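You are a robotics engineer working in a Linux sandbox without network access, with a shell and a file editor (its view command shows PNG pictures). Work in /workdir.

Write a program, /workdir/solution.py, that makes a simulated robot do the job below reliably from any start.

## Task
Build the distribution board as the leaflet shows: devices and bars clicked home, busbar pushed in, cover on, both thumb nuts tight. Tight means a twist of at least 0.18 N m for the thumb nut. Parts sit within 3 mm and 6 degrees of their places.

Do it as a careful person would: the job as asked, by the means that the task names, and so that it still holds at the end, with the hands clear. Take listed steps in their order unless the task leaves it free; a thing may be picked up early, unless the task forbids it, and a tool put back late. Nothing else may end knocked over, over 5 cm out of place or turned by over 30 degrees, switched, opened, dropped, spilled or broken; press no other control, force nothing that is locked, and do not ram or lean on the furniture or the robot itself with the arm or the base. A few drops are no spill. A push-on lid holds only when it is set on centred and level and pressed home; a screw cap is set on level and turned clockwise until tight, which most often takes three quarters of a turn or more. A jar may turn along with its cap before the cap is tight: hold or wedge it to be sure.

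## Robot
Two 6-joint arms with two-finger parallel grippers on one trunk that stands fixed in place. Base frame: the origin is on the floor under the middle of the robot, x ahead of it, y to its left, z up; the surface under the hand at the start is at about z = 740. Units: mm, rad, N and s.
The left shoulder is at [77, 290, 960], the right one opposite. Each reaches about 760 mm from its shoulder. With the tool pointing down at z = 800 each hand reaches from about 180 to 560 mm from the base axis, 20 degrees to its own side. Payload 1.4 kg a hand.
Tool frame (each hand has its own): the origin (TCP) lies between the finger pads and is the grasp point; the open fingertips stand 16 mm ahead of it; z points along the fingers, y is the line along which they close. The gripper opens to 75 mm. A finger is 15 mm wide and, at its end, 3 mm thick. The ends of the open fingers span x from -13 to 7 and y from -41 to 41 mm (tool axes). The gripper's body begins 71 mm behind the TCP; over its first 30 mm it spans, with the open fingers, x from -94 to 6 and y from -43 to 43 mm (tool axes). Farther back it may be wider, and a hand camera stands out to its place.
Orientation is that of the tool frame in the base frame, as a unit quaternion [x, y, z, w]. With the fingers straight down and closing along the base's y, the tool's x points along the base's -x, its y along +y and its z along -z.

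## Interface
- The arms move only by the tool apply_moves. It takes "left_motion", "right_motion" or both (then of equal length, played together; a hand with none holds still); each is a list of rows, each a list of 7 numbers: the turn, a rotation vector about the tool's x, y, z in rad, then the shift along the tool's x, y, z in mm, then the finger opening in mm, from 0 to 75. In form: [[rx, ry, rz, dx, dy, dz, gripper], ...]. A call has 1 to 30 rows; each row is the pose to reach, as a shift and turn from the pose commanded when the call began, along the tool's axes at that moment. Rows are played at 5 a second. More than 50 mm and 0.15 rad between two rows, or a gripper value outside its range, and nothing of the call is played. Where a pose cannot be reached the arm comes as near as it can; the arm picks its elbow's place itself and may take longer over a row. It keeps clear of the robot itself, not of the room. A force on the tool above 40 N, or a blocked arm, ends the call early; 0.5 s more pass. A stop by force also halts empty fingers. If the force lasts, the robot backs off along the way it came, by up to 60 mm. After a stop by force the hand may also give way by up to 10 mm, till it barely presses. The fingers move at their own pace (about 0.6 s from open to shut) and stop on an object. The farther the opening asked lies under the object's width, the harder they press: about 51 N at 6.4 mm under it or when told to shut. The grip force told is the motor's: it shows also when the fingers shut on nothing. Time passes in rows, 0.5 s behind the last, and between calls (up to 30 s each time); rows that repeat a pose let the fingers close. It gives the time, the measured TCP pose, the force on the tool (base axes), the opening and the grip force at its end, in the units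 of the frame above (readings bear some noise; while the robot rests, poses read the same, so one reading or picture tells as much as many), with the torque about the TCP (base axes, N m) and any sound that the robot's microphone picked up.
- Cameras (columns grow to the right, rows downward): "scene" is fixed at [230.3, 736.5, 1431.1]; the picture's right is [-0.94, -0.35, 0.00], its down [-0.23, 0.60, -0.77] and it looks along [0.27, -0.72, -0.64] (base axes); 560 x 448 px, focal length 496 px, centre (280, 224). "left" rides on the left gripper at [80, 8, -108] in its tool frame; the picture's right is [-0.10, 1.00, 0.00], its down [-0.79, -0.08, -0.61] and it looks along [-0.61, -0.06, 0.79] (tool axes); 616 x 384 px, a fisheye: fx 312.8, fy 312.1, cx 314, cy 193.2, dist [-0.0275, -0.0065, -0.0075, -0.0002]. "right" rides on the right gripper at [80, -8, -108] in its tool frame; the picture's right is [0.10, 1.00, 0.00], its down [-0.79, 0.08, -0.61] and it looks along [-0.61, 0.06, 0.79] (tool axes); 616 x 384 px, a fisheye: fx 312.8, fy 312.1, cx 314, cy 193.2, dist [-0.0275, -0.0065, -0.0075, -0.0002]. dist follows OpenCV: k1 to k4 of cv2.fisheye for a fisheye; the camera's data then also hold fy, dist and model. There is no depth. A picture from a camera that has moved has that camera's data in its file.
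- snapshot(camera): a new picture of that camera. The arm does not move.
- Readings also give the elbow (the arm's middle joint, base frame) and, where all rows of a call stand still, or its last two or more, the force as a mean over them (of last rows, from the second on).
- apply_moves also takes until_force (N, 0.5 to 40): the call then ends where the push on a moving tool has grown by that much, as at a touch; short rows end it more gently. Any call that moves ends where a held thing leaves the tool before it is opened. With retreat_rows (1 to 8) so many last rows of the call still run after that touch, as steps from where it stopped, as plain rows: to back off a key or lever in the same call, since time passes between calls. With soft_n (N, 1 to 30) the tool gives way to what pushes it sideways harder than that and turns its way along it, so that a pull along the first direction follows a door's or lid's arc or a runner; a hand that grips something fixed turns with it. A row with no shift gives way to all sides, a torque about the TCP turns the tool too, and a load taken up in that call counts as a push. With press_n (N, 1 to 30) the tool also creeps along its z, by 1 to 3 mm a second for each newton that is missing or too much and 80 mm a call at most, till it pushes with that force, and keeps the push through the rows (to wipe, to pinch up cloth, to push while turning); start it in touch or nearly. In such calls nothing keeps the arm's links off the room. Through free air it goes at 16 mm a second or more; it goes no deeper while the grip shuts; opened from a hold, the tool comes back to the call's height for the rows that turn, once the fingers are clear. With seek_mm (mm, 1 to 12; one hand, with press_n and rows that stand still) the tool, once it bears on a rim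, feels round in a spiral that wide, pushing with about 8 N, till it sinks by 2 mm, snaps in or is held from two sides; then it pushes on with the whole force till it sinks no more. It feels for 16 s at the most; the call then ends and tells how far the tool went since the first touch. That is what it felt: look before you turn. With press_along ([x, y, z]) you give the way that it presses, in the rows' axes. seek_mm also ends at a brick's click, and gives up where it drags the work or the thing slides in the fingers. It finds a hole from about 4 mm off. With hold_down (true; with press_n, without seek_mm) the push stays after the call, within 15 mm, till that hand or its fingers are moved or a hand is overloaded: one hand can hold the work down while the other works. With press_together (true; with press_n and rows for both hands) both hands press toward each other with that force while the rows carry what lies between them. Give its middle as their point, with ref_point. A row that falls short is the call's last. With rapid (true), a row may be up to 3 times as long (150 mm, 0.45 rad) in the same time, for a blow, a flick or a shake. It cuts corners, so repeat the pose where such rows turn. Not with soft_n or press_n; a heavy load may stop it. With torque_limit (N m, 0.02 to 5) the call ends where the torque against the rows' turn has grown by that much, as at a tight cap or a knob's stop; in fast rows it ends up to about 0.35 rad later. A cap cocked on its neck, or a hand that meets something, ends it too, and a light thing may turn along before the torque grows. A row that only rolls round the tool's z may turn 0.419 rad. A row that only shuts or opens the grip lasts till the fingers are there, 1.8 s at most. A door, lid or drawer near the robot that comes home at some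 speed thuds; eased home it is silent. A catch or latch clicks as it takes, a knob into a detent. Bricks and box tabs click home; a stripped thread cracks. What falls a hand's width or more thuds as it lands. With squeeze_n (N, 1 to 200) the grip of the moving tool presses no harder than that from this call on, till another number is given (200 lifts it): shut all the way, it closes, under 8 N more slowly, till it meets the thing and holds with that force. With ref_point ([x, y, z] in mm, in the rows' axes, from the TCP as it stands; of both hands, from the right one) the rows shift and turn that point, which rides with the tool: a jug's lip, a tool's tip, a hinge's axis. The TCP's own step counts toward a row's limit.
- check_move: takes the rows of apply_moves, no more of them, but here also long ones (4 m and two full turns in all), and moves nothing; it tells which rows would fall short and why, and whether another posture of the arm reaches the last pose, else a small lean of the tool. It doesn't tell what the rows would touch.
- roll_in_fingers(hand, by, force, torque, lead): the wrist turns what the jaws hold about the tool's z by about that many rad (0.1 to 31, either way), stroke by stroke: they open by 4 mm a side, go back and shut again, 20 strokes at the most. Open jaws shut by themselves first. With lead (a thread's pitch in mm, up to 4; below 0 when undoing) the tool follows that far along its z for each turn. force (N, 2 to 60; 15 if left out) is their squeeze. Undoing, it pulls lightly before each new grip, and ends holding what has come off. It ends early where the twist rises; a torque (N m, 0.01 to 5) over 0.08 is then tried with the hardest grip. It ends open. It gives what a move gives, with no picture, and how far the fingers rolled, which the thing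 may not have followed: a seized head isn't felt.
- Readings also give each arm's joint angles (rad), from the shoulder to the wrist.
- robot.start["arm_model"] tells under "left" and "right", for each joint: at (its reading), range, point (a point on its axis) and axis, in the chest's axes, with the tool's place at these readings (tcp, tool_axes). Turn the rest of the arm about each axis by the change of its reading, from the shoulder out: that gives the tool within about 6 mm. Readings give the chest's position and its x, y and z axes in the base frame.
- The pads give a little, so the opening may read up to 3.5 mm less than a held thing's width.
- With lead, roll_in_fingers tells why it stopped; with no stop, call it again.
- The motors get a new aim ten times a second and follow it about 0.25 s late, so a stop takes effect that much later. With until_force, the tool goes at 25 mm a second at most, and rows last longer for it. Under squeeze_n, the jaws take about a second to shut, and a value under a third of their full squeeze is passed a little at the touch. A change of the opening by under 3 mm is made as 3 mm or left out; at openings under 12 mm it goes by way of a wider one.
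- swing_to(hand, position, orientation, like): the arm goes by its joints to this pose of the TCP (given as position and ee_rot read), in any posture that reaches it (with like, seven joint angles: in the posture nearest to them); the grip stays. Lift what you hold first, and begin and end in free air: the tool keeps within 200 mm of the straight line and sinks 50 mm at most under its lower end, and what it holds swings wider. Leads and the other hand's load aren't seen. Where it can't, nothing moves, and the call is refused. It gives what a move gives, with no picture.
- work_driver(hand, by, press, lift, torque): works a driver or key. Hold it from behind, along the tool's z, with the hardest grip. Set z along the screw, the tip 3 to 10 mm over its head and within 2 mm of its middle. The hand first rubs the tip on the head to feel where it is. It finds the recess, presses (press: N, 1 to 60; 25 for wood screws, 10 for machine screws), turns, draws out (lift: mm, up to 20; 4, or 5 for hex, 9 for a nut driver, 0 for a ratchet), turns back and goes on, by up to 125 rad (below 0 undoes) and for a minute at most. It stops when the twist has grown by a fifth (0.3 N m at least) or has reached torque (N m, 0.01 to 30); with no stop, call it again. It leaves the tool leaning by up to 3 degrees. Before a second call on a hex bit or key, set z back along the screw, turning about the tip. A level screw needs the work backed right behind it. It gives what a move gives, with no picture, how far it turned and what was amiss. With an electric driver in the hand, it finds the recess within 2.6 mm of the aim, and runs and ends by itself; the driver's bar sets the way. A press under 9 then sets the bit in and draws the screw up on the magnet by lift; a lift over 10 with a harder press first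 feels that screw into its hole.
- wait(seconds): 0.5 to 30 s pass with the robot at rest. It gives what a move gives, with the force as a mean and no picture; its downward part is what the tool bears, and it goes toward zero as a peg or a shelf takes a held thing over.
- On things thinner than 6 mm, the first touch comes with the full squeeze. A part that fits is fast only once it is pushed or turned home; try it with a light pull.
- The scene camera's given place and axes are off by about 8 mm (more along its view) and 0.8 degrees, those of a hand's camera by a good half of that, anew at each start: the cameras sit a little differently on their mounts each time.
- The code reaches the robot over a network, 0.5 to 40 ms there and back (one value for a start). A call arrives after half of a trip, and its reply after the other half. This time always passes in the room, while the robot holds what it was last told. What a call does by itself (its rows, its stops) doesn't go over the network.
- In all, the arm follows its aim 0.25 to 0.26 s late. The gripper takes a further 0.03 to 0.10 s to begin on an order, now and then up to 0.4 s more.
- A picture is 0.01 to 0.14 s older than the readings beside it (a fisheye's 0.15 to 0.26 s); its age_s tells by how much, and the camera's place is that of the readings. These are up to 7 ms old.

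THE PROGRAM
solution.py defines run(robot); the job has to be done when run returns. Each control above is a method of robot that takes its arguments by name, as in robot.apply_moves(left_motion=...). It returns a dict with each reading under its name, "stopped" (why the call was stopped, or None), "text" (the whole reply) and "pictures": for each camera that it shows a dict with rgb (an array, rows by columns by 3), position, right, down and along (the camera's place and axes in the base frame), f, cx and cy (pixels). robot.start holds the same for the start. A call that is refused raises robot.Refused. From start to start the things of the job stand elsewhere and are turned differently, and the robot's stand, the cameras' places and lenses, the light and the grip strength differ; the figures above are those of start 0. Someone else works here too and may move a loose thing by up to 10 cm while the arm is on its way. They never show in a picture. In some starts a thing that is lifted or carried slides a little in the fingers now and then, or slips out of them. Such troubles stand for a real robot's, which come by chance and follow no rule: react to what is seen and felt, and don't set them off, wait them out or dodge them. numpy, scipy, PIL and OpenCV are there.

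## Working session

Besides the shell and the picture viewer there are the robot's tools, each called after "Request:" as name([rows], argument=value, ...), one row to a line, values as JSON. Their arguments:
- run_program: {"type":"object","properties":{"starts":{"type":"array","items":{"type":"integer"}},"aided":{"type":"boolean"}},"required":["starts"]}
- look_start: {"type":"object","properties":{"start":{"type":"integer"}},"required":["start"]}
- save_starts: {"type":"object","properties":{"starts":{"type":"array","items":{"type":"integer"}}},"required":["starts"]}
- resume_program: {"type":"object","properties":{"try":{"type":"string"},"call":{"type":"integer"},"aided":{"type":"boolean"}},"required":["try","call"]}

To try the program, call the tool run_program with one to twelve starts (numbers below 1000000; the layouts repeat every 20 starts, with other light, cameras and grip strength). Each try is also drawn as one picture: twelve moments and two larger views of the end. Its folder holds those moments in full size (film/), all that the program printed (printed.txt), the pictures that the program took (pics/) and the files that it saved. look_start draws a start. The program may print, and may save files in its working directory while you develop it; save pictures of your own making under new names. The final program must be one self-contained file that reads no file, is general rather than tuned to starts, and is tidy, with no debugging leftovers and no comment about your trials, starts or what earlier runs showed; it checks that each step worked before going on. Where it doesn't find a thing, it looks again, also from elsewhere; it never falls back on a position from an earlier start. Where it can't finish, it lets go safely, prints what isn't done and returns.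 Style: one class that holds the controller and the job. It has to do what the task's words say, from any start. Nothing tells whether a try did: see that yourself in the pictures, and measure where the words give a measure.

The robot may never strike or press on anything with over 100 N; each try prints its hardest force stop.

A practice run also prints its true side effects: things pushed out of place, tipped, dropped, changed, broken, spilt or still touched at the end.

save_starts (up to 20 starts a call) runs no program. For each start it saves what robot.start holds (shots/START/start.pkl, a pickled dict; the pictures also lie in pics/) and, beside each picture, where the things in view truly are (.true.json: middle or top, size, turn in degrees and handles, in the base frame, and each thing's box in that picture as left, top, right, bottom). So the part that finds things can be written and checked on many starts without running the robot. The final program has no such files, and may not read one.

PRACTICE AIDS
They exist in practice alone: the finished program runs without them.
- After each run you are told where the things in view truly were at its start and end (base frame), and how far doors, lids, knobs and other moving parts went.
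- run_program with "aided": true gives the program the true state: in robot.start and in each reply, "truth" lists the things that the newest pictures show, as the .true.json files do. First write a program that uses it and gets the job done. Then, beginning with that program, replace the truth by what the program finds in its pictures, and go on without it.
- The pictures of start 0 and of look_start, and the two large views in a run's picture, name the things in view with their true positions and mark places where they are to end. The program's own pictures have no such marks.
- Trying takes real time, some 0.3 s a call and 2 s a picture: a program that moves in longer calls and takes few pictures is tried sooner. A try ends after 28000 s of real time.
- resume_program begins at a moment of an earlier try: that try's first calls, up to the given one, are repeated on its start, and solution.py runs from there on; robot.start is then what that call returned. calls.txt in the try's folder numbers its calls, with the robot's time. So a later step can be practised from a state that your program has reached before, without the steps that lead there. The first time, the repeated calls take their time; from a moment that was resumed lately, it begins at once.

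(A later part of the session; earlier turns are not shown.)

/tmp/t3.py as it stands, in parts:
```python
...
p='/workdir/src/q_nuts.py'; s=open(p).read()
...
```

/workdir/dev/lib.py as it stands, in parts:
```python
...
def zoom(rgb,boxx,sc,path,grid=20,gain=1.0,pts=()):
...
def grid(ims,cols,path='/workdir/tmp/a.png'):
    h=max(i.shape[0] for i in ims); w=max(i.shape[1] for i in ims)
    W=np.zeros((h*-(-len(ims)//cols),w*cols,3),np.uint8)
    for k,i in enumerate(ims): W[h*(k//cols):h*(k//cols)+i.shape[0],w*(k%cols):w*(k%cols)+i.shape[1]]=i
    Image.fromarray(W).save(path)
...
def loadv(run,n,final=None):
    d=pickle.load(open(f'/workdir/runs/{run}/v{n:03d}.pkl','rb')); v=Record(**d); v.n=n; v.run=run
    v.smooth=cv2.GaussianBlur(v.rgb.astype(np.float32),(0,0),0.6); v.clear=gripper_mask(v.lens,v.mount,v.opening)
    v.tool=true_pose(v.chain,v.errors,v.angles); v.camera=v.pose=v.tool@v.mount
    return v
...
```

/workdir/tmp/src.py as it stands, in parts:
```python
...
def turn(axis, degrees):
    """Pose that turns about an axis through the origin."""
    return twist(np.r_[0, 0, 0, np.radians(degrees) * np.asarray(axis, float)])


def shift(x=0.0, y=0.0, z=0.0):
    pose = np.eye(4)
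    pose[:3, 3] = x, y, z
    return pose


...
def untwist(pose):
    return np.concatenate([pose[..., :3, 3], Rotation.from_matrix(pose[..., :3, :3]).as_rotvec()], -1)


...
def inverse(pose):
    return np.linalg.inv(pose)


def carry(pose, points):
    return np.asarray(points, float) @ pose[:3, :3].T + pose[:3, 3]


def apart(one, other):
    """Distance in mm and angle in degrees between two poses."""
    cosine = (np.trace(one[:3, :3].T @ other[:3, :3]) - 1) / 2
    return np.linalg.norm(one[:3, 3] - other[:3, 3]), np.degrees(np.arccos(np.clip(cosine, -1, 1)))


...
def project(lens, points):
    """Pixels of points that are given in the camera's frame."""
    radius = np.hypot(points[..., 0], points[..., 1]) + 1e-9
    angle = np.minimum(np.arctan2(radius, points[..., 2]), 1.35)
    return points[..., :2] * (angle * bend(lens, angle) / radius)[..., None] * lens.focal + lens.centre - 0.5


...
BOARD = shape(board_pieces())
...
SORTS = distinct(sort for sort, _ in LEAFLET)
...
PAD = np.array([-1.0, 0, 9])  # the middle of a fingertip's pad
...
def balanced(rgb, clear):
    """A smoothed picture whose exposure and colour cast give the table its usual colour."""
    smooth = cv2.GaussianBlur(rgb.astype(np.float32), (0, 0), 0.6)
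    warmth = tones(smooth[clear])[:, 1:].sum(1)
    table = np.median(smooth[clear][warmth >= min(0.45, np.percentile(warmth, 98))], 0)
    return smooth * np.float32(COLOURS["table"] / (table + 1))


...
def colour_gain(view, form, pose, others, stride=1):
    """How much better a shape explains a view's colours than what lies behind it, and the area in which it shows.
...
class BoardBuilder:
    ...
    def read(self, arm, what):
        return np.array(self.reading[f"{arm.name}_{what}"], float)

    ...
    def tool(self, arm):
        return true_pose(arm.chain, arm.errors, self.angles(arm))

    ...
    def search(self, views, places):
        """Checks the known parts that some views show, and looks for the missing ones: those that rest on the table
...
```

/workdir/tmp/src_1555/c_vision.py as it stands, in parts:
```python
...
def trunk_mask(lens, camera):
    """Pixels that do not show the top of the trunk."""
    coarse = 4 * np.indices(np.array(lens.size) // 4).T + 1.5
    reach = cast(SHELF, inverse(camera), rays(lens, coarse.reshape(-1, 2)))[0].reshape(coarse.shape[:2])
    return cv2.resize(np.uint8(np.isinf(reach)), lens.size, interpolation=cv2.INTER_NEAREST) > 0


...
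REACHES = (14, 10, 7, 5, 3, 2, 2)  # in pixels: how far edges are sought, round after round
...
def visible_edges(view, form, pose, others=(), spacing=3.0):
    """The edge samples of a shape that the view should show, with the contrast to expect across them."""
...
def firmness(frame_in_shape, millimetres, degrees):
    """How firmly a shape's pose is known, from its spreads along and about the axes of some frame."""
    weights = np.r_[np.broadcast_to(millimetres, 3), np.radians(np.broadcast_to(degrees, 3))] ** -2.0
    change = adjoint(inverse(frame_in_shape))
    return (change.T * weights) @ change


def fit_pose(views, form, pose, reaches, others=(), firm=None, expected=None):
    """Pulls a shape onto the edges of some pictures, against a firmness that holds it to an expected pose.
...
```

View /workdir/tmp/a.png

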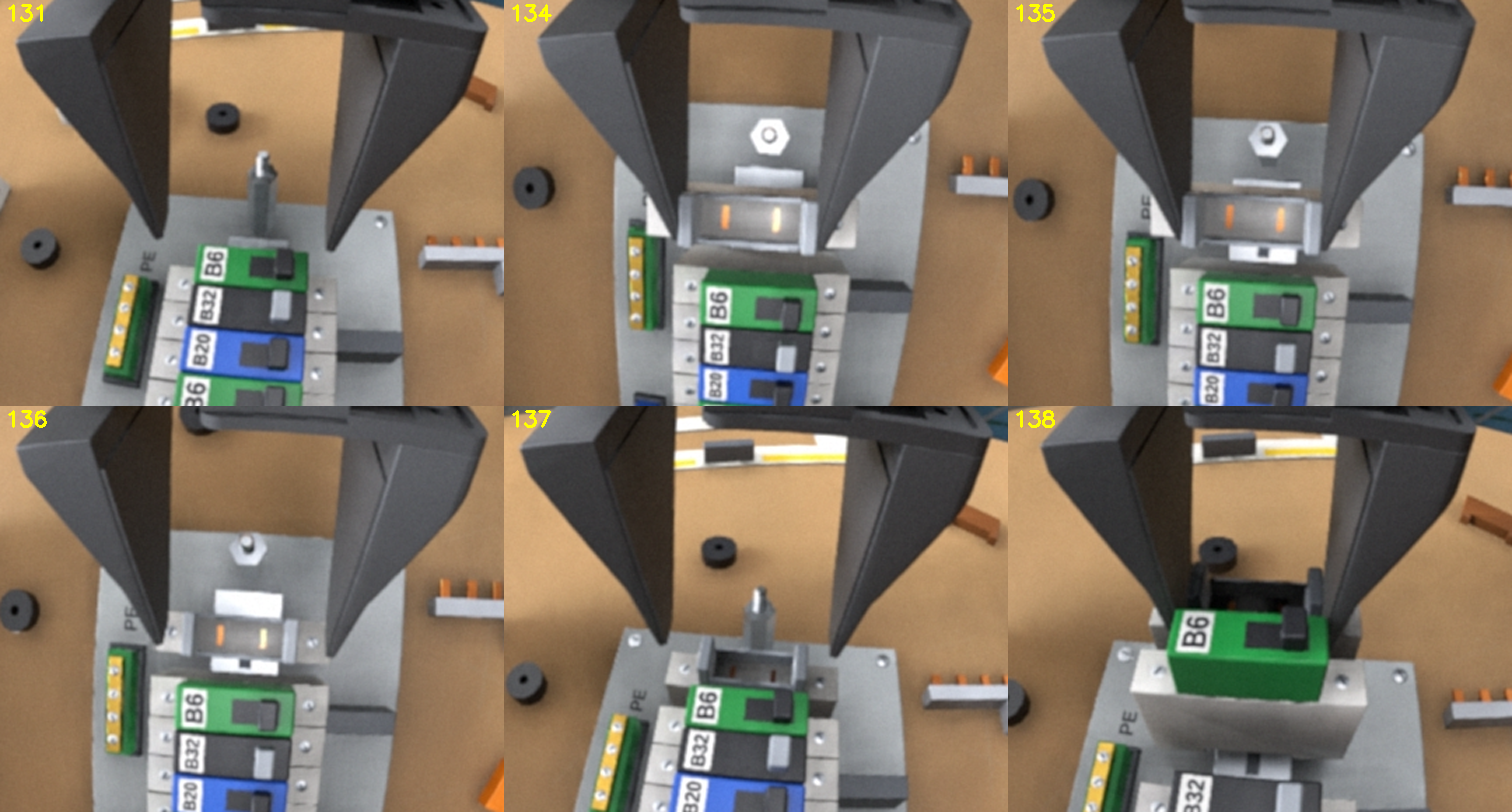

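```bash
cd /workdir && cat src/c_vision.py | sed -n '1,400p' | grep -n "^def " ; grep -n "def fit_pose" -A42 src/c_vision.py; grep -n "def edge_terms" -A40 src/c_vision.py; grep -n "def colour_gain" -A24 src/*.py | cut -d- -f3- | head -40
```

```text
9:def finger_sections(opening, side):
14:def gripper_mask(lens, mount, opening):
30:def trunk_mask(lens, camera):
40:def tones(rgb):
51:def sample(image, pixels):
59:def in_sight(view, pixels):
64:def cast_scene(scene, directions):
81:def visible_edges(view, form, pose, others=(), spacing=3.0):
112:def edge_strength(step, contrast):
122:def find_edges(view, pixels, across, contrast, reach):
145:def pixel_slopes(lens, points, across):
152:def adjoint(pose):
159:def edge_terms(view, form, pose, edges, reach):
168:def robust(miss, scale):
172:def firmness(frame_in_shape, millimetres, degrees):
179:def fit_pose(views, form, pose, reaches, others=(), firm=None, expected=None):
201:def finger_outline(opening):
217:def fit_mount(views, nominal):
240:def rough_board_poses(view, spot):
179:def fit_pose(views, form, pose, reaches, others=(), firm=None, expected=None):
180-    """Pulls a shape onto the edges of some pictures, against a firmness that holds it to an expected pose.
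181-    Also tells how many of its edges were found, and how firmly they fix it."""
182-    firm = firmness(np.eye(4), 30, 10) if firm is None else firm
183-    for reach in reaches:
184-        terms, wanted = [], 10
185-        for view in views:
186-            into = inverse(view.camera)
187-            edges = visible_edges(view, form, into @ pose, [(other, into @ place) for other, place in others])
188-            terms.append(edge_terms(view, form, into @ pose, edges, reach))
189-            wanted += edges.trust.sum()
190-        slopes, offsets, weights = (np.concatenate(column) for column in zip(*terms))
191-        back = np.zeros(6) if expected is None else untwist(inverse(pose) @ expected)
192-        step = np.zeros(6)
193-        for widen in (1.5, 1.5, 1, 1, 1):
194-            pull = weights * robust(slopes @ step - offsets, widen * max(reach / 2, 0.8))
195-            sharpness = EDGE_WEIGHT * (slopes.T * pull) @ slopes + firm
196-            step = np.linalg.solve(sharpness, EDGE_WEIGHT * (slopes.T * pull) @ offsets + firm @ back)
197-        pose = pose @ twist(step)
198-    return Record(pose=pose, score=pull.sum() / wanted, count=wanted, firm=sharpness)
199-
200-
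201-def finger_outline(opening):
202-    """Points on the outline of the fingers as their camera sees it, with its direction and outward side."""
203-    opening = opening if opening > 1 else -PAD_GIVE
204-    depths = np.arange(15.0, -44, -2)
205-    rear, thick = (np.interp(-depths, -FINGER[:, 0], FINGER[:, column]) for column in (1, 2))
206-    samples = []
207-    for side in (-1, 1):
208-        lines = [(np.c_[0 * depths + FINGER_FRONT, side * (opening / 2 + thick), depths], side * Y)]
209-        if opening > 40:
210-            lines.append((np.c_[rear, 0 * depths + side * opening / 2, depths][1:], -X))
211-        for line, outward in lines:
212-            samples += [(p, t, outward) for p, t in zip(line, unit(np.gradient(line, axis=0)))]
213-        samples += [((FINGER_FRONT, side * (opening / 2 + 1.1), FINGER[0, 0]), Y, Z)] * 4
214-    return np.array(samples).transpose(1, 0, 2)
215-
216-
217-def fit_mount(views, nominal):
218-    """The camera's true place on the tool, from the outline of the fingers in its pictures."""
219-    prior = np.diag(np.array([5, 5, 8, 0.008, 0.008, 0.008]) ** -2.0)
220-    tool = inverse(nominal)
221-    for reach in (24, 20, 14, 10, 6, 4, 3, 2, 2):
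159:def edge_terms(view, form, pose, edges, reach):
160-    """Slopes (per step in the shape's own frame), offsets and weights that pull a shape onto the picture's edges."""
161-    if len(edges.index) < 3:
162-        return np.zeros((0, 6)), np.zeros(0), np.zeros(0)
163-    points = carry(pose, form.points[edges.index])
164-    offset, strength = find_edges(view, project(view.lens, points), edges.across, edges.contrast, reach)
165-    return pixel_slopes(view.lens, points, edges.across) @ adjoint(pose), offset, strength * edges.trust
166-
167-
168-def robust(miss, scale):
169-    return 1 / (1 + (miss / scale) ** 2) ** 2
170-
171-
172-def firmness(frame_in_shape, millimetres, degrees):
173-    """How firmly a shape's pose is known, from its spreads along and about the axes of some frame."""
174-    weights = np.r_[np.broadcast_to(millimetres, 3), np.radians(np.broadcast_to(degrees, 3))] ** -2.0
175-    change = adjoint(inverse(frame_in_shape))
176-    return (change.T * weights) @ change
177-
178-
179-def fit_pose(views, form, pose, reaches, others=(), firm=None, expected=None):
180-    """Pulls a shape onto the edges of some pictures, against a firmness that holds it to an expected pose.
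181-    Also tells how many of its edges were found, and how firmly they fix it."""
182-    firm = firmness(np.eye(4), 30, 10) if firm is None else firm
183-    for reach in reaches:
184-        terms, wanted = [], 10
185-        for view in views:
186-            into = inverse(view.camera)
187-            edges = visible_edges(view, form, into @ pose, [(other, into @ place) for other, place in others])
188-            terms.append(edge_terms(view, form, into @ pose, edges, reach))
189-            wanted += edges.trust.sum()
190-        slopes, offsets, weights = (np.concatenate(column) for column in zip(*terms))
191-        back = np.zeros(6) if expected is None else untwist(inverse(pose) @ expected)
192-        step = np.zeros(6)
193-        for widen in (1.5, 1.5, 1, 1, 1):
194-            pull = weights * robust(slopes @ step - offsets, widen * max(reach / 2, 0.8))
195-            sharpness = EDGE_WEIGHT * (slopes.T * pull) @ slopes + firm
196-            step = np.linalg.solve(sharpness, EDGE_WEIGHT * (slopes.T * pull) @ offsets + firm @ back)
197-        pose = pose @ twist(step)
198-    return Record(pose=pose, score=pull.sum() / wanted, count=wanted, firm=sharpness)
199-
src/e_detect.py:154:def colour_gain(view, form, pose, others, stride=1):
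    """How much better a shape explains a view's colours than what lies behind it, and the area in which it shows.
    Each square millimetre adds about 1 to the gain where the paint is right, and -1 where the table shows."""
    into = inverse(view.camera)
    corners = project(view.lens, carry(into @ pose, form.corners.reshape(-1, 3)))
    ranges = (np.arange(max(low, 0), min(high + 1, size), stride)
              for low, high, size in zip(corners.min(0).astype(int), corners.max(0), view.lens.size))
    pixels = np.stack(np.meshgrid(*ranges), -1).reshape(-1, 2).astype(int)
    pixels = pixels[in_sight(view, pixels)]
    directions = rays(view.lens, pixels)
    reach, paint, normal = cast(form, into @ pose, directions)
    hit = np.isfinite(reach)
    behind, backdrop, facing, _ = cast_scene([(other, into @ place) for other, place in others], directions[hit])
    tone, up = tones(view.smooth[pixels[hit, 1], pixels[hit, 0]]), view.camera[2, :3]
    area = (reach[hit] < behind + 2) * (stride * reach[hit] / view.lens.focal[0]) ** 2
    own, rival = (likelihood(tone, paints, MIXED, np.where(normals @ up > 0.7, FULL, SHADE))
                  for paints, normals in ((paint[hit], normal[hit]), (backdrop, facing)))
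    return np.array([area @ np.log((own + 2) / (rival + 2)) / 4.5, area.sum()])


def grounded(sort, pose):
    """The nearest pose in which a part rests on the table."""
    stance = max(sort.stances, key=lambda candidate: candidate[2, :3] @ pose[2, :3])
    spin = pose[:3, :3] @ stance[:3, :3].T
    rested = turn(Z, np.degrees(np.arctan2(spin[1, 0] - spin[0, 1], spin[0, 0] + spin[1, 1]))) @ stance
```

```bash
cd /workdir && cat > dev/gstat.py <<'EOF'
import sys,glob,re,collections,numpy as np
rows=collections.defaultdict(list)
for run in sys.argv[1:]:
  for d in sorted(glob.glob('runs/%s_*'%run)):
    name=None; view=None
    for l in open(d+'/log.txt'):
        w=l.split()
        if w[1]=='PLAN': name=re.match(r'(.*?) (left|right)',' '.join(w[2:])).group(1); lean=re.search(r'w (\S+) lean (\S+) (\S+)',l).groups(); seat=' seat ' in l
        elif len(w)>3 and w[2]=='view': view=int(w[3])
        elif w[1]=='grip':
            m=re.match(r'\S+ grip (\S+) (\S+) \[(.*)\]',l); x=np.array(m.group(3).split(),float)
            rows[name].append((d[5:],view,float(m.group(1)),float(m.group(2)),x,lean,seat))
for n,r in rows.items():
    s=np.array([e[2] for e in r]); x=np.array([e[4] for e in r])
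    print('%-22s n %3d score pct5/50 %.2f %.2f  |x| p50/95 %.1f %.1f |z| %.1f %.1f |ry| %.1f %.1f'%(n,len(r),*np.percentile(s,[5,50]),*np.percentile(abs(x[:,0]),[50,95]),*np.percentile(abs(x[:,2]),[50,95]),*np.percentile(abs(x[:,4]),[50,95])))
for e in rows['arrester socket']:
    if e[6]: print(e[0],e[1],e[2],e[3],e[4][[0,2,4]],e[5])
EOF
python dev/gstat.py 039 040 047 048
```

```text
busbar                 n  89 score pct5/50 0.49 0.60  |x| p50/95 0.6 2.3 |z| 0.7 1.9 |ry| 0.6 1.9
neutral bar            n 152 score pct5/50 0.49 0.66  |x| p50/95 0.8 3.2 |z| 1.2 4.5 |ry| 0.9 3.8
green breaker          n 140 score pct5/50 0.45 0.58  |x| p50/95 0.7 2.2 |z| 0.7 3.1 |ry| 0.7 3.0
earth bar              n 190 score pct5/50 0.41 0.64  |x| p50/95 0.8 3.1 |z| 1.3 5.0 |ry| 0.9 5.4
main switch            n 103 score pct5/50 0.47 0.68  |x| p50/95 0.6 2.1 |z| 0.6 1.7 |ry| 0.3 1.5
earth leakage breaker  n 102 score pct5/50 0.48 0.61  |x| p50/95 0.6 1.7 |z| 0.4 1.5 |ry| 0.3 1.7
yellow breaker         n  84 score pct5/50 0.46 0.58  |x| p50/95 0.7 2.2 |z| 0.6 2.0 |ry| 0.9 2.4
blue breaker           n 146 score pct5/50 0.44 0.59  |x| p50/95 0.8 2.3 |z| 0.7 2.4 |ry| 1.0 2.7
black breaker          n  68 score pct5/50 0.48 0.62  |x| p50/95 0.7 2.2 |z| 0.7 2.7 |ry| 0.6 3.1
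arrester socket        n  81 score pct5/50 0.34 0.48  |x| p50/95 0.5 2.3 |z| 0.5 1.8 |ry| 0.3 3.9
end stop               n  75 score pct5/50 0.45 0.56  |x| p50/95 0.5 1.5 |z| 0.6 2.3 |ry| 0.6 2.4
arrester cartridge     n  75 score pct5/50 0.51 0.65  |x| p50/95 0.4 1.4 |z| 0.8 1.5 |ry| 0.4 1.8
cover                  n  63 score pct5/50 0.41 0.54  |x| p50/95 0.5 1.4 |z| 0.6 3.6 |ry| 0.2 0.7
thumb nut              n 176 score pct5/50 0.33 0.55  |x| p50/95 0.7 2.4 |z| 0.9 2.3 |ry| 0.4 2.0
039_start300 100 0.58 158.0 [-0.2   1.08 -0.02] ('44.00', '25.00', '65.00')
039_start301 89 0.45 170.5 [-0.42  0.4  -0.26] ('44.00', '45.00', '45.00')
039_start302 116 0.5 166.0 [ 0.12 -0.33 -0.04] ('44.00', '45.00', '45.00')
039_start303 114 0.55 142.0 [ 0.94 -0.33 -1.08] ('44.00', '25.00', '65.00')
039_start304 132 0.44 181.0 [ 2.75 -6.93  5.27] ('44.00', '25.00', '65.00')
039_start304 133 0.54 156.0 [ 2.28 -2.49 -2.89] ('44.00', '25.00', '65.00')
039_start305 119 0.45 168.5 [-0.52 -0.05 -0.58] ('44.00', '45.00', '45.00')
039_start306 137 0.48 170.5 [ 0.13  0.35 -0.24] ('44.00', '45.00', '45.00')
039_start306 138 0.47 169.5 [-0.04  0.12  0.07] ('44.00', '45.00', '45.00')
039_start307 112 0.46 167.0 [ 0.49  0.4  -0.61] ('44.00', '45.00', '45.00')
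039_start308 90 0.54 141.5 [-0.58  0.64 -0.68] ('44.00', '25.00', '65.00')
039_start309 133 0.44 168.5 [ 0.05 -0.24 -0.3 ] ('44.00', '45.00', '45.00')
039_start310 125 0.48 165.5 [ 0.25 -0.42 -0.25] ('44.00', '45.00', '45.00')
039_start311 110 0.46 170.0 [ 1.23 -0.12 -0.67] ('44.00', '45.00', '45.00')
040_start312 114 0.49 157.0 [ 0.86  0.19 -0.2 ] ('44.00', '45.00', '45.00')
040_start313 92 0.34 190.0 [ 0.2   0.67 -0.2 ] ('44.00', '10.00', '10.00')
040_start314 111 0.37 190.0 [-0.28  0.37  0.73] ('44.00', '5.00', '5.00')
040_start315 129 0.35 164.0 [ 0.9   0.94 -1.63] ('44.00', '20.00', '20.00')
040_start316 128 0.45 166.0 [ 0.05 -1.09 -0.12] ('44.00', '35.00', '55.00')
040_start317 96 0.56 162.5 [ 0.41  1.18 -0.01] ('44.00', '25.00', '65.00')
040_start318 108 0.46 166.5 [ 0.07  0.3  -0.35] ('44.00', '45.00', '45.00')
040_start319 125 0.45 173.0 [ 0.99 -0.33 -0.14] ('44.00', '45.00', '45.00')
040_start320 95 0.42 140.5 [ 0.25  0.1  -1.13] ('44.00', '25.00', '65.00')
040_start321 130 0.46 161.5 [ 0.37  0.22 -0.25] ('44.00', '45.00', '45.00')
040_start321 131 0.49 170.5 [ 0.63 -2.36  3.93] ('44.00', '45.00', '45.00')
040_start322 115 0.5 164.0 [ 0.98 -0.81  0.01] ('44.00', '45.00', '45.00')
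040_start323 97 0.46 155.0 [ 0.41  0.09 -0.13] ('44.00', '25.00', '65.00')
047_start336 139 0.44 159.5 [ 0.8  -1.19 -0.  ] ('44.00', '35.00', '55.00')
047_start337 101 0.57 162.0 [ 0.26  0.91 -0.02] ('44.00', '25.00', '65.00')
047_start338 178 0.44 189.0 [-1.56 -0.13  0.45] ('44.00', '0.00', '0.00')
047_start339 114 0.54 151.0 [ 0.65 -0.31  0.36] ('44.00', '45.00', '45.00')
047_start340 98 0.49 164.5 [0.03 0.44 0.37] ('44.00', '25.00', '65.00')
047_start341 89 0.47 167.5 [ 0.51 -0.33  0.06] ('44.00', '45.00', '45.00')
047_start342 115 0.46 166.0 [ 0.98 -0.6  -0.06] ('44.00', '45.00', '45.00')
047_start343 96 0.51 149.0 [-0.41 -0.03 -0.03] ('44.00', '25.00', '65.00')
047_start351 133 0.46 158.5 [ 1.62  1.2  -0.83] ('44.00', '45.00', '45.00')
047_start352 110 0.47 165.5 [ 0.6  -0.   -0.31] ('44.00', '45.00', '45.00')
047_start354 146 0.35 190.5 [-0.29  0.31  0.07] ('44.00', '5.00', '5.00')
047_start355 98 0.55 146.5 [ 0.27  0.53 -0.41] ('44.00', '25.00', '65.00')
048_start360 124 0.58 145.5 [-0.14  0.17 -0.55] ('44.00', '25.00', '65.00')
048_start361 102 0.47 173.5 [ 0.17 -1.8   0.21] ('44.00', '45.00', '45.00')
048_start362 130 0.48 169.0 [ 0.36 -0.27 -0.04] ('44.00', '45.00', '45.00')
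048_start363 114 0.56 142.5 [ 1.08  0.43 -1.01] ('44.00', '25.00', '65.00')
048_start364 126 0.5 159.0 [-0.74  0.1   0.04] ('44.00', '25.00', '65.00')
048_start365 134 0.38 82.5 [ 2.81  1.22 -7.27] ('44.00', '45.00', '45.00')
048_start365 135 0.39 87.0 [ 3.08  0.78 -3.39] ('44.00', '45.00', '45.00')
048_start365 138 0.3 201.5 [-8.22  1.84 -2.03] ('44.00', '1.61', '0.00')
048_start365 139 0.31 228.5 [ 0.1  -0.24 -0.3 ] ('44.00', '1.61', '0.00')
048_start365 140 0.3 225.5 [ 0.19 -0.76  1.74] ('44.00', '1.61', '0.00')
048_start365 141 0.3 225.5 [ 0.01  0.07 -0.11] ('44.00', '1.61', '0.00')
048_start365 142 0.4 268.0 [-0.11  0.05 -0.05] ('44.00', '1.61', '0.00')
048_start365 181 0.34 160.0 [ 0.7  -0.84 -0.15] ('44.00', '45.00', '45.00')
048_start366 110 0.49 166.0 [ 1.79 -0.1  -0.23] ('44.00', '45.00', '45.00')
048_start367 161 0.44 173.0 [ 0.26  0.14 -0.47] ('44.00', '45.00', '45.00')
048_start368 101 0.6 161.5 [-0.42  0.74 -0.25] ('44.00', '25.00', '65.00')
048_start369 100 0.46 163.5 [ 0.39  0.25 -0.49] ('44.00', '45.00', '45.00')
048_start370 98 0.48 164.5 [ 0.63  0.87 -0.66] ('44.00', '45.00', '45.00')
048_start378 106 0.43 169.5 [ 0.01 -0.88  0.05] ('44.00', '45.00', '45.00')
```

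```bash
cd /workdir && cat > dev/g365.py <<'EOF'
exec(open('/workdir/dev/lib.py').read())
S={s.name:s for s in SORTS}
def scene(v): return [(BOARD,v.board)]+[(S[n].form,v.board@s) for n,s in v.mounted]+[(S[n].form,p) for n,p in v.loose]
def load(run,k):
    v=loadv(run,k); v.clear=v.clear&trunk_mask(v.lens,v.camera); v.smooth=balanced(v.rgb,v.clear); return v
def ov(v,form,pose,box=(210,120,410,290),sc=3):
    into=inverse(v.camera); e=visible_edges(v,form,into@pose,[(f,into@p) for f,p in scene(v)])
    P=project(v.lens,carry(into@pose,form.points[e.index]))
    return zoom(v.rgb[::-1,::-1],box,sc,None,grid=0,gain=1.1,pts=[(np.array([615,383])-P,(255,0,255))])
if __name__=='__main__':
    v=load('048_start365',134); form=S[v.held].form; exp=v.tool@inverse(v.grip)
    firm=firmness(v.grip@shift(*PAD),(4,.4,4),(1,6,1))
    slides=[np.eye(4),shift(z=6),shift(x=6),shift(x=-6)]+[turn(Y,d) for d in (-10,10,-22,22)]
    fits=[fit_pose([v],form,exp,(5,3,2,2),scene(v),firm,exp)]+[fit_pose([v],form,v.tool@shift(*PAD)@s@shift(*-PAD)@inverse(v.grip),REACHES,scene(v),firm,exp) for s in slides]
    for f in fits:
        g,a=colour_gain(v,form,f.pose,scene(v),2)
        print('%.2f %.0f found %.0f'%(f.score,f.count,f.score*f.count),untwist(inverse(v.grip)@inverse(f.pose)@v.tool)*[1,1,1,57,57,57],'%.1f'%apart(f.pose,exp)[0],'gain %.0f area %.0f'%(g,a))
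    best=max(fits,key=lambda f:f.score)
    w=load('048_start365',181); u=load('048_start366',110)
    grid([ov(v,form,exp),ov(v,form,fits[0].pose),ov(v,form,best.pose),ov(w,form,w.tool@inverse(w.grip)),ov(u,form,u.tool@inverse(u.grip))],3)
EOF
python dev/g365.py; grep -n "^REACHES\|^PAD\|^EDGE_WEIGHT" src/*.py; sed -n 81,143p src/c_vision.py
```

```text
0.27 145 found 39 [ 0.74 -0.07  0.34  0.33  0.29 -0.33] 1.2 gain -59 area 1148
0.35 133 found 47 [ 1.35 -0.09  1.04 -0.01 -0.18  0.28] 1.5 gain -14 area 1100
0.36 144 found 51 [ 1.49 -0.09  0.99  0.   -0.55  0.25] 1.2 gain -10 area 1090
0.36 144 found 51 [ 1.5  -0.1   0.98  0.   -0.54  0.23] 1.2 gain -10 area 1090
0.38 82 found 31 [ 2.81 -0.09  1.22 -0.09 -7.27  0.08] 5.6 gain -19 area 944
0.35 134 found 47 [ 1.32 -0.1   1.05 -0.04 -0.14  0.29] 1.5 gain -15 area 1100
0.36 143 found 52 [ 1.58 -0.11  0.91 -0.01 -0.55  0.25] 1.2 gain -9 area 1088
0.34 98 found 33 [ 2.93 -0.1   1.35 -0.12 -7.68  0.1 ] 5.9 gain -22 area 940
0.36 144 found 51 [ 1.48 -0.09  0.99  0.   -0.54  0.24] 1.2 gain -11 area 1090
src/c_vision.py:6:PAD_GIVE = 2.1  # how far shut fingers press into each other
src/c_vision.py:46:REACHES = (14, 10, 7, 5, 3, 2, 2)  # in pixels: how far edges are sought, round after round
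src/c_vision.py:47:EDGE_WEIGHT = 0.3  # neighbouring samples of an edge err alike, so each counts little
src/d_arm.py:195:PAD = np.array([-1.0, 0, 9])  # the middle of a fingertip's pad
src/d_arm.py:197:PAD_POINTS = np.array([(x, 0, z) for z in np.arange(15.0, -12, -2) for x in np.arange(6.0, -26, -2)
def visible_edges(view, form, pose, others=(), spacing=3.0):
    """The edge samples of a shape that the view should show, with the contrast to expect across them."""
    points = carry(pose, form.points)
    pixels = project(view.lens, points)
    ahead = project(view.lens, points + form.tangents @ pose[:3, :3].T) - pixels
    length = np.linalg.norm(ahead, axis=1)
    across = unit(ahead)[:, ::-1] * (1, -1)
    keep = np.flatnonzero(in_sight(view, pixels) & (length * np.linalg.norm(points, axis=1) > 90))
    offsets = np.array([-2.2, -0.3, 0.3, 2.2])
    cells = np.c_[np.round(pixels[keep] / spacing), form.source[keep]].astype(int)
    keep = keep[np.unique(cells @ np.array([1, 1 << 10, 1 << 20, 1 << 28, 1 << 31]), return_index=True)[1]]
    if not len(keep):
        return Record(index=keep, across=np.zeros((0, 2)), contrast=np.zeros((0, 3)), trust=np.zeros(0))
    probes = pixels[keep, None] + offsets[:, None] * across[keep, None]
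    reach, paint, normal, owner = (v.reshape(len(keep), 4, *v.shape[1:]) for v in
                                   cast_scene([(form, pose), *others], rays(view.lens, probes).reshape(-1, 3)))
    distance = np.linalg.norm(points[keep], axis=1)

    def alike(i, j):
        return (paint[:, i] == paint[:, j]) & (dot(normal[:, i], normal[:, j]) > 0.7) & (owner[:, i] == owner[:, j])

    close = np.abs(reach[:, 1:3] - distance[:, None]) < 0.012 * distance[:, None] + 0.5
    shown = close.any(1) & (reach[:, 1:3].min(1) > 0.975 * distance - 1) & ~alike(1, 2)
    painted = paint[:, 1] != paint[:, 2]
    wide = np.where(painted, (paint[:, 0] == paint[:, 1]) & (paint[:, 2] == paint[:, 3]), alike(0, 1) & alike(2, 3))
    shown &= wide & in_sight(view, probes).all(1)
    contrast = PAINT_TONES[paint[:, 2]] - PAINT_TONES[paint[:, 1]]
    trust = np.where(np.linalg.norm(contrast, axis=1) > 0.3, 1.0, 0.5)
    return Record(index=keep[shown], across=across[keep[shown]], contrast=contrast[shown], trust=trust[shown])


def edge_strength(step, contrast):
    """How well changes of tone fit the expected contrasts."""
    light, hue = contrast[..., 0], np.linalg.norm(contrast[..., 1:], axis=-1)
    along = (step[..., 1:] * unit(contrast[..., 1:])).sum(-1)
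    bright = np.where(np.abs(light) > 0.6, np.maximum(step[..., 0] * np.sign(light), 0),
                      np.abs(step[..., 0]) * np.where(hue > 0.45, 0.5, 0.8))
    return np.where(hue > 0.45, np.maximum(along + np.minimum(bright, np.maximum(3 * along + 0.1, 0)), 0),
                    bright * np.exp(-np.linalg.norm(step[..., 1:], axis=-1) ** 2 / (0.1 + 2 * hue + bright) ** 2))


def find_edges(view, pixels, across, contrast, reach):
    """Offsets along the normals to the best fitting edges of the picture, and their strengths from 0 to 1."""
    steps = np.arange(-reach - 1.5, reach + 1.6, 0.5)
    line = pixels[:, None] + steps[:, None] * across[:, None]
    along = across[:, None, ::-1] * (1.2, -1.2)
    profile = (sample(view.smooth, line) + sample(view.smooth, line + along) + sample(view.smooth, line - along)) / 3
    tone = tones(profile)
    strength = edge_strength(tone[:, 4:] - tone[:, :-4], contrast[:, None]) * in_sight(view, line[:, 2:-2])
    steps = steps[3:-3]
    peak = (strength[:, 1:-1] >= strength[:, :-2]) & (strength[:, 1:-1] > strength[:, 2:])
    merit = peak * strength[:, 1:-1] / (strength[:, 1:-1] + 0.25) * np.exp(-0.5 * (steps / reach) ** 2)
    best, rows = merit.argmax(1), np.arange(len(pixels))
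    found = strength[rows, best + 1] * (merit[rows, best] > 0)
    # The place of the edge is taken from the plain colours, where blur is symmetric.
    change = profile[:, 4:] - profile[:, :-4]
    slope = np.maximum((change * unit(change[rows, best + 1])[:, None]).sum(-1), 0)
    window = np.clip(best[:, None] + 1 + np.arange(-3, 4), 0, slope.shape[1] - 1)
    weight = slope[rows[:, None], window]
    weight = np.maximum(weight - 0.5 * weight.max(1, keepdims=True), 0) + 1e-6
    offset = (weight * (window - 1)).sum(1) / weight.sum(1) * 0.5 + steps[0]
    return offset, found ** 2 / (found ** 2 + 0.08 ** 2)
```

View /workdir/tmp/a.png

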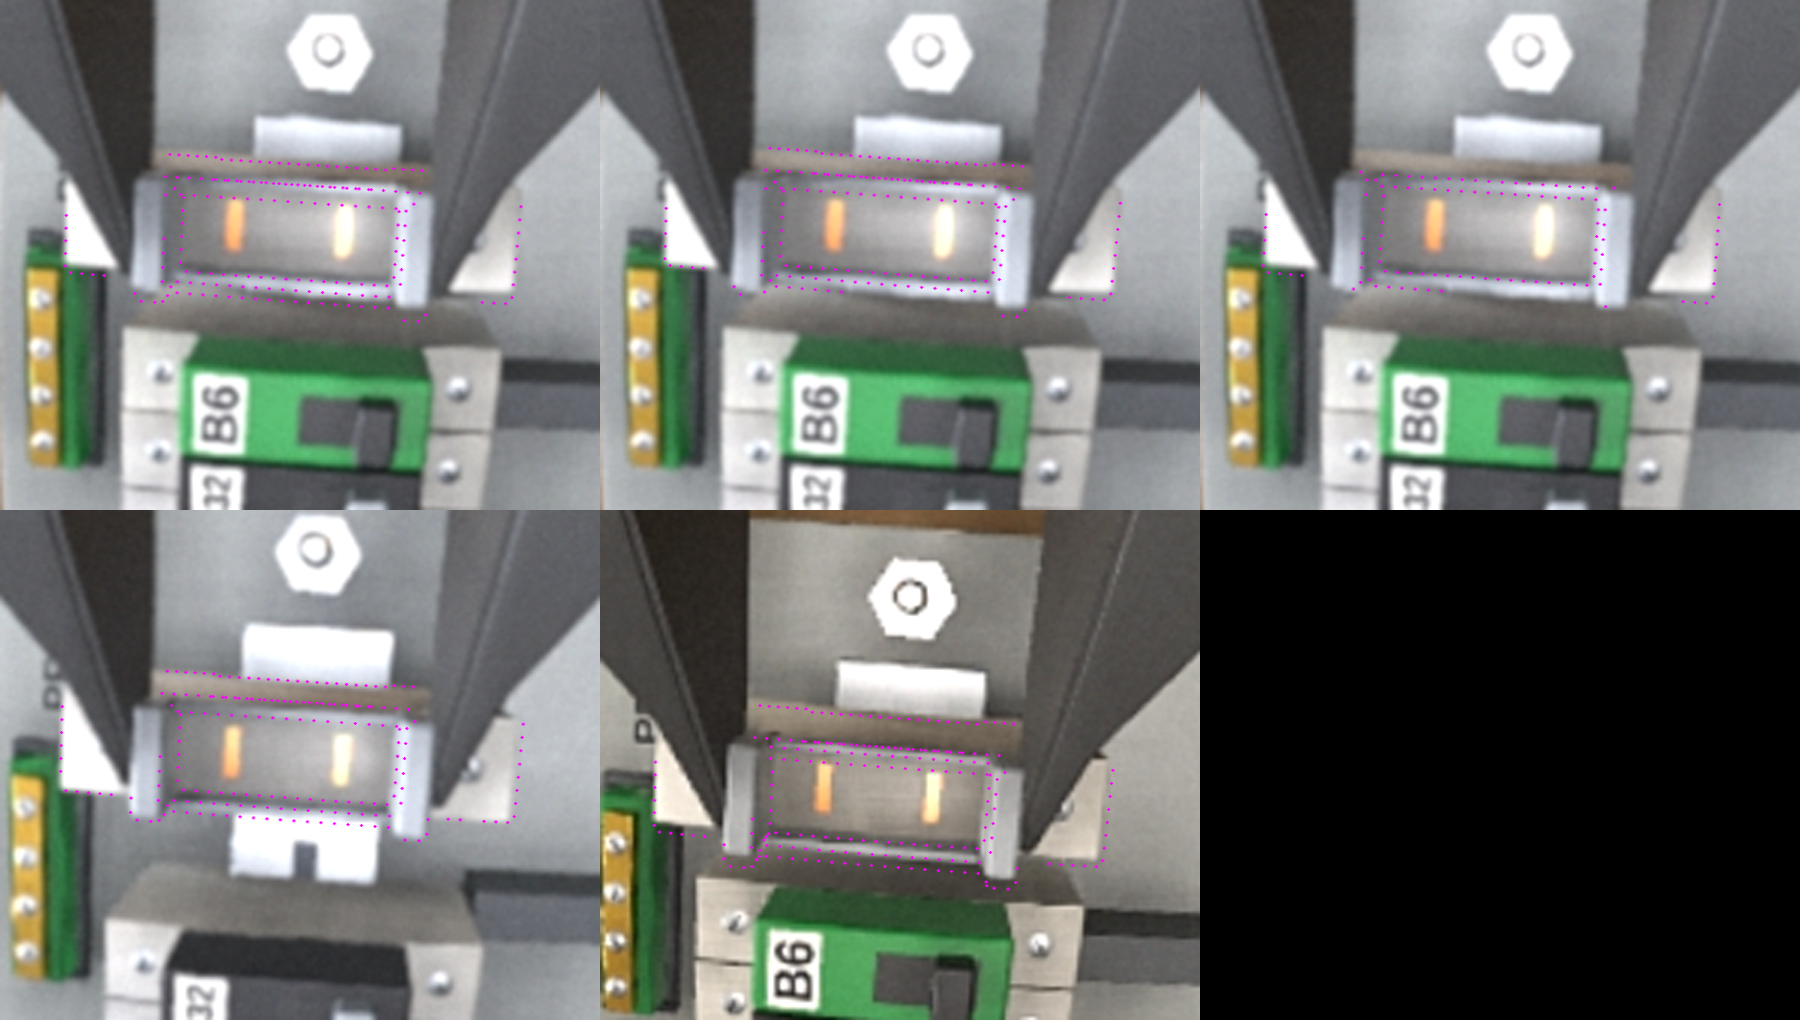

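```bash
cd /workdir && nproc && cat > dev/gsel.py <<'EOF'
# all candidate grip fits for every saved grip view -> tmp/gsel.pkl
exec(open('/workdir/dev/g365.py').read().split("if __name__")[0])
from multiprocessing import Pool
def jobs(runs):
    for run in runs:
        for d in sorted(glob.glob('/workdir/runs/%s_*'%run)):
            view=None
            for l in open(d+'/log.txt'):
                w=l.split()
                if len(w)>3 and w[2]=='view': view=int(w[3])
                elif w[1]=='grip': yield os.path.basename(d),view
def one(job):
    cv2.setNumThreads(1)
    v=load(*job); form=S[v.held].form; exp=v.tool@inverse(v.grip)
    firm=firmness(v.grip@shift(*PAD),(4,.4,4),(1,6,1))
    slides=[np.eye(4),shift(z=6),shift(x=6),shift(x=-6)]+[turn(Y,d) for d in (-10,10,-22,22)]
    fits=[fit_pose([v],form,exp,(5,3,2,2),scene(v),firm,exp)]+[fit_pose([v],form,v.tool@shift(*PAD)@s@shift(*-PAD)@inverse(v.grip),REACHES,scene(v),firm,exp) for s in slides]
    return job,v.held,exp,[(f.pose,f.score,f.count,untwist(inverse(v.grip)@inverse(f.pose)@v.tool)*[1,1,1,57,57,57]) for f in fits]
if __name__=='__main__':
    J=list(jobs(sys.argv[1:])); print(len(J))
    with Pool(4) as p: R=p.map(one,J,8)
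    pickle.dump(R,open('/workdir/tmp/gsel.pkl','wb'))
EOF
export OMP_NUM_THREADS=1 OPENBLAS_NUM_THREADS=1; time python dev/gsel.py 039 040 047 048
```

```text
2
1544
real	3m6.474s
user	6m2.630s
sys	0m5.415s
```

```bash
cd /workdir && grep -n "def penalty" -A4 src/*.py; grep -n "def examine" -A22 src/e_detect.py; grep -n "def views_of" -A8 src/e_detect.py; grep -n "snap\|pop\|ENTERED\|INSPECT" runs/040_start312/log.txt | head -12 | cut -c1-60,100-200; python - <<'EOF'
exec(open('/workdir/dev/lib.py').read())
ims=[]
for k in (95,96,97,98,99,100):
    v=loadv('048_start365',k)
    im=np.ascontiguousarray(v.rgb[::-1,::-1][90:330,160:460])
    im=cv2.resize(im,None,fx=1.7,fy=1.7,interpolation=cv2.INTER_CUBIC)
    cv2.putText(im,str(k),(5,20),0,0.7,(255,255,0),2); ims.append(im)
grid(ims,3,'/workdir/tmp/b.png')
EOF
```

```text
src/d_arm.py:220:def penalty(room, needed, easy):
src/d_arm.py-221-    """A cost that is 1 where there is easy room, and endless where there is less than is needed."""
src/d_arm.py-222-    return np.where(room > needed, (easy / np.maximum(room, needed)) ** 2, np.inf)
src/d_arm.py-223-
src/d_arm.py-224-
214:def examine(guess, views, others):
215-    """Fits a guess to each view that shows it. Gives a part with the shares of its colours and edges that show."""
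216-    sort, views = guess.sort, views_of(views, middle_of(guess), 8)
217-    pose = settled(sort, guess.pose)
218-    fits = [fit_pose([view], sort.form, pose, (8, 5, 3, 2), others, leeway(sort, pose, 6, 6), pose) for view in views]
219-    gain, area = np.mean([colour_gain(view, sort.form, fit.pose, others) for view, fit in zip(views, fits)], 0)
220-    step = np.median([untwist(inverse(pose) @ fit.pose) for fit in fits], 0)
221-    pose = grounded(sort, pose @ twist(step)) if resting(sort, pose) else pose @ twist(step)
222-    return Record(sort=sort, pose=pose, gain=gain, colours=gain / (area + 1),
223-                  edges=np.average([fit.score for fit in fits], weights=[fit.count for fit in fits]),
224-                  sights=[(view, fit.pose) for view, fit in zip(views, fits)])
225-
226-
227-def credit(part):
228-    """About a half or more for a part that is there, and less than a third for one that is not."""
229-    return part.edges + 0.25 * min(part.colours, 0.4)
230-
231-
232-def mark_evidence(view, pose):
233-    """Above zero where a view shows yellow or green on a mark at a pose, and below where it should but does not."""
234-    pixels, shown = covers(view, carry(pose, list(itertools.product(range(-4, 5, 2), (-1.5, 0, 1.5), (-1, 0, 1)))))
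235-    tone = tones(sample(view.smooth, pixels))
236-    tint = np.sort(np.clip(np.minimum(tone[:, 2], 1) - tone[:, 1], 0, 0.6))[-10:].mean()
148:def views_of(views, point, count):
149-    """The nearest views that show a point; if none does, the nearest of all."""
150-    views = sorted(views, key=lambda view: np.linalg.norm(view.camera[:3, 3] - point))
151-    return [view for view in views if covers(view, point)[1]][:count] or views[:1]
152-
153-
154-def colour_gain(view, form, pose, others, stride=1):
155-    """How much better a shape explains a view's colours than what lies behind it, and the area in which it shows.
156-    Each square millimetre adds about 1 to the gain where the paint is right, and -1 where the table shows."""
359:366.9 ENTERED True False
366:370.9 INSPECT neutral bar 0.81 99.00 [-0.38 -0.09  0.55 
383:385.6   #258 r 2 rows [556.2 -75.8 780.6] err [66.8 22.40  heard: snap
470:453.0 ENTERED True False
472:454.9   #311 r 2 rows [ 559.1 -184.6  766.4] err [-0.2 -0.00  heard: snap
477:456.9 INSPECT earth bar 0.59 115.50 [-0.11 -0.63  1.36  
566:504.2 ENTERED False False
581:510.0 ENTERED False False
596:516.3 ENTERED False False
612:523.5 ENTERED False False
615:527.6   #390 r 10 rows [ 418.2 -366.7  793.6] err [-3.5  58.70  heard: pop
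687:568.8 ENTERED True False
```

```bash
cd /workdir && cat > dev/gsel2.py <<'EOF'
exec(open('/workdir/dev/lib.py').read())
R=pickle.load(open('/workdir/tmp/gsel.pkl','rb'))
def old(exp,F):
    best=None
    for f in F[1:]:
        if best is None or f[1]>best[1]: best=f
        if best[1]>.5: break
    return max(F[0],best,key=lambda f:f[1]-apart(f[0],exp)[0]/100)
def rule(t,pen,early=False):
    def sel(exp,F):
        if early:
            k=next((i for i,f in enumerate(F) if i and f[1]>.5),len(F)); F=F[:k+1]
        ref=max(f[2] for f in F) if t is None else F[0][2]
        if t is None: return max(F,key=lambda f:f[1]*f[2]/ref-apart(f[0],exp)[0]*pen)
        return max(F,key=lambda f:(f[1]-t)*f[2]/ref-apart(f[0],exp)[0]*pen)
    return sel
if __name__=='__main__':
  for name,sel in [('t=.2 early',rule(.2,.01,True)),('t=.2 all',rule(.2,.01))]:
    print('==',name); n=0
    for job,held,exp,F in R:
        a,b=old(exp,F),sel(exp,F); d=apart(a[0],b[0])
        if d[0]>2.5 or d[1]>3:
            n+=1; print(job[0][-3:],job[1],held[:12],'| old %.2f/%.0f'%a[1:3],a[3][[0,2,4]].round(1),'| new %.2f/%.0f'%b[1:3],b[3][[0,2,4]].round(1))
    print(n)
EOF
python dev/gsel2.py
```

```text
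== t=.2 early
302 85 blue breaker | old 0.49/58 [ 0.2 -1.3 -1.8] | new 0.53/65 [-0.3  5.7 -2.5]
311 53 neutral bar | old 0.62/92 [ 2.2 -1.3 -9.1] | new 0.56/115 [-0.   0.5 -1.5]
318 50 earth bar | old 0.48/85 [ 1.6 -1.4 -6.5] | new 0.47/126 [ 3.2 -5.2 -1.2]
320 127 thumb nut | old 0.45/36 [-1.6  2.2  2.2] | new 0.43/38 [-0.5  0.2 -1.1]
339 80 yellow break | old 0.38/64 [ 1.2  3.7 -1.7] | new 0.36/74 [-0.9  0.9  2.2]
361 116 busbar | old 0.60/132 [ 1.1  1.1 -1.5] | new 0.60/156 [ 2.1 -1.5 -0.2]
362 100 green breake | old 0.45/72 [ 2.9 -2.5 -7.6] | new 0.43/76 [ 0.4 -0.4 -1.1]
365 134 arrester soc | old 0.38/82 [ 2.8  1.2 -7.3] | new 0.36/143 [ 1.6  0.9 -0.5]
366 113 end stop | old 0.47/66 [ 5.3 -1.2 -7. ] | new 0.44/68 [ 0.9 -1.2 -0.5]
369 112 busbar | old 0.57/144 [  7.6  -0.7 -16.6] | new 0.58/159 [ 10.1  -3.8 -14.6]
370 86 black breake | old 0.48/90 [ 0.4 -2.  -3.3] | new 0.46/92 [ 0.5 -0.3 -0.2]
11
== t=.2 all
302 85 blue breaker | old 0.49/58 [ 0.2 -1.3 -1.8] | new 0.53/65 [-0.3  5.7 -2.5]
311 53 neutral bar | old 0.62/92 [ 2.2 -1.3 -9.1] | new 0.56/115 [-0.   0.6 -1.4]
311 122 end stop | old 0.63/44 [ 0.4  0.2 -0.3] | new 0.64/62 [ 2.9 -2.4  5. ]
316 82 earth bar | old 0.78/87 [ 2.5 -2.5  1.8] | new 0.67/115 [ 3.2 -2.6 -1.2]
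318 50 earth bar | old 0.48/85 [ 1.6 -1.4 -6.5] | new 0.47/126 [ 3.2 -5.2 -1.2]
318 125 busbar | old 0.54/138 [ 1.4  0.5 -3.8] | new 0.72/154 [ 1.4 -0.5  0.1]
320 127 thumb nut | old 0.45/36 [-1.6  2.2  2.2] | new 0.43/38 [-0.5  0.2 -1.1]
338 136 blue breaker | old 0.50/93 [-0.8  0.4  0.4] | new 0.52/106 [-2.2  5.3  1.4]
339 80 yellow break | old 0.38/64 [ 1.2  3.7 -1.7] | new 0.36/74 [-0.9  0.9  2.2]
343 100 end stop | old 0.55/75 [ 0.  -0.2 -0. ] | new 0.59/76 [-1.2  1.8  4.1]
361 116 busbar | old 0.60/132 [ 1.1  1.1 -1.5] | new 0.60/156 [ 2.1 -1.5 -0.2]
362 100 green breake | old 0.45/72 [ 2.9 -2.5 -7.6] | new 0.43/76 [ 0.4 -0.4 -1.1]
364 91 yellow break | old 0.51/87 [0.9 0.2 2.4] | new 0.50/108 [-1.   4.6  1.4]
365 134 arrester soc | old 0.38/82 [ 2.8  1.2 -7.3] | new 0.36/143 [ 1.6  0.9 -0.5]
366 113 end stop | old 0.47/66 [ 5.3 -1.2 -7. ] | new 0.44/68 [ 0.9 -1.2 -0.5]
368 44 neutral bar | old 0.60/77 [0.  0.2 0.4] | new 0.57/103 [ 0.4  0.  -2.8]
369 112 busbar | old 0.57/144 [  7.6  -0.7 -16.6] | new 0.58/160 [ 10.1  -3.8 -14.7]
370 86 black breake | old 0.48/90 [ 0.4 -2.  -3.3] | new 0.46/92 [ 0.5 -0.3 -0.2]
18
```

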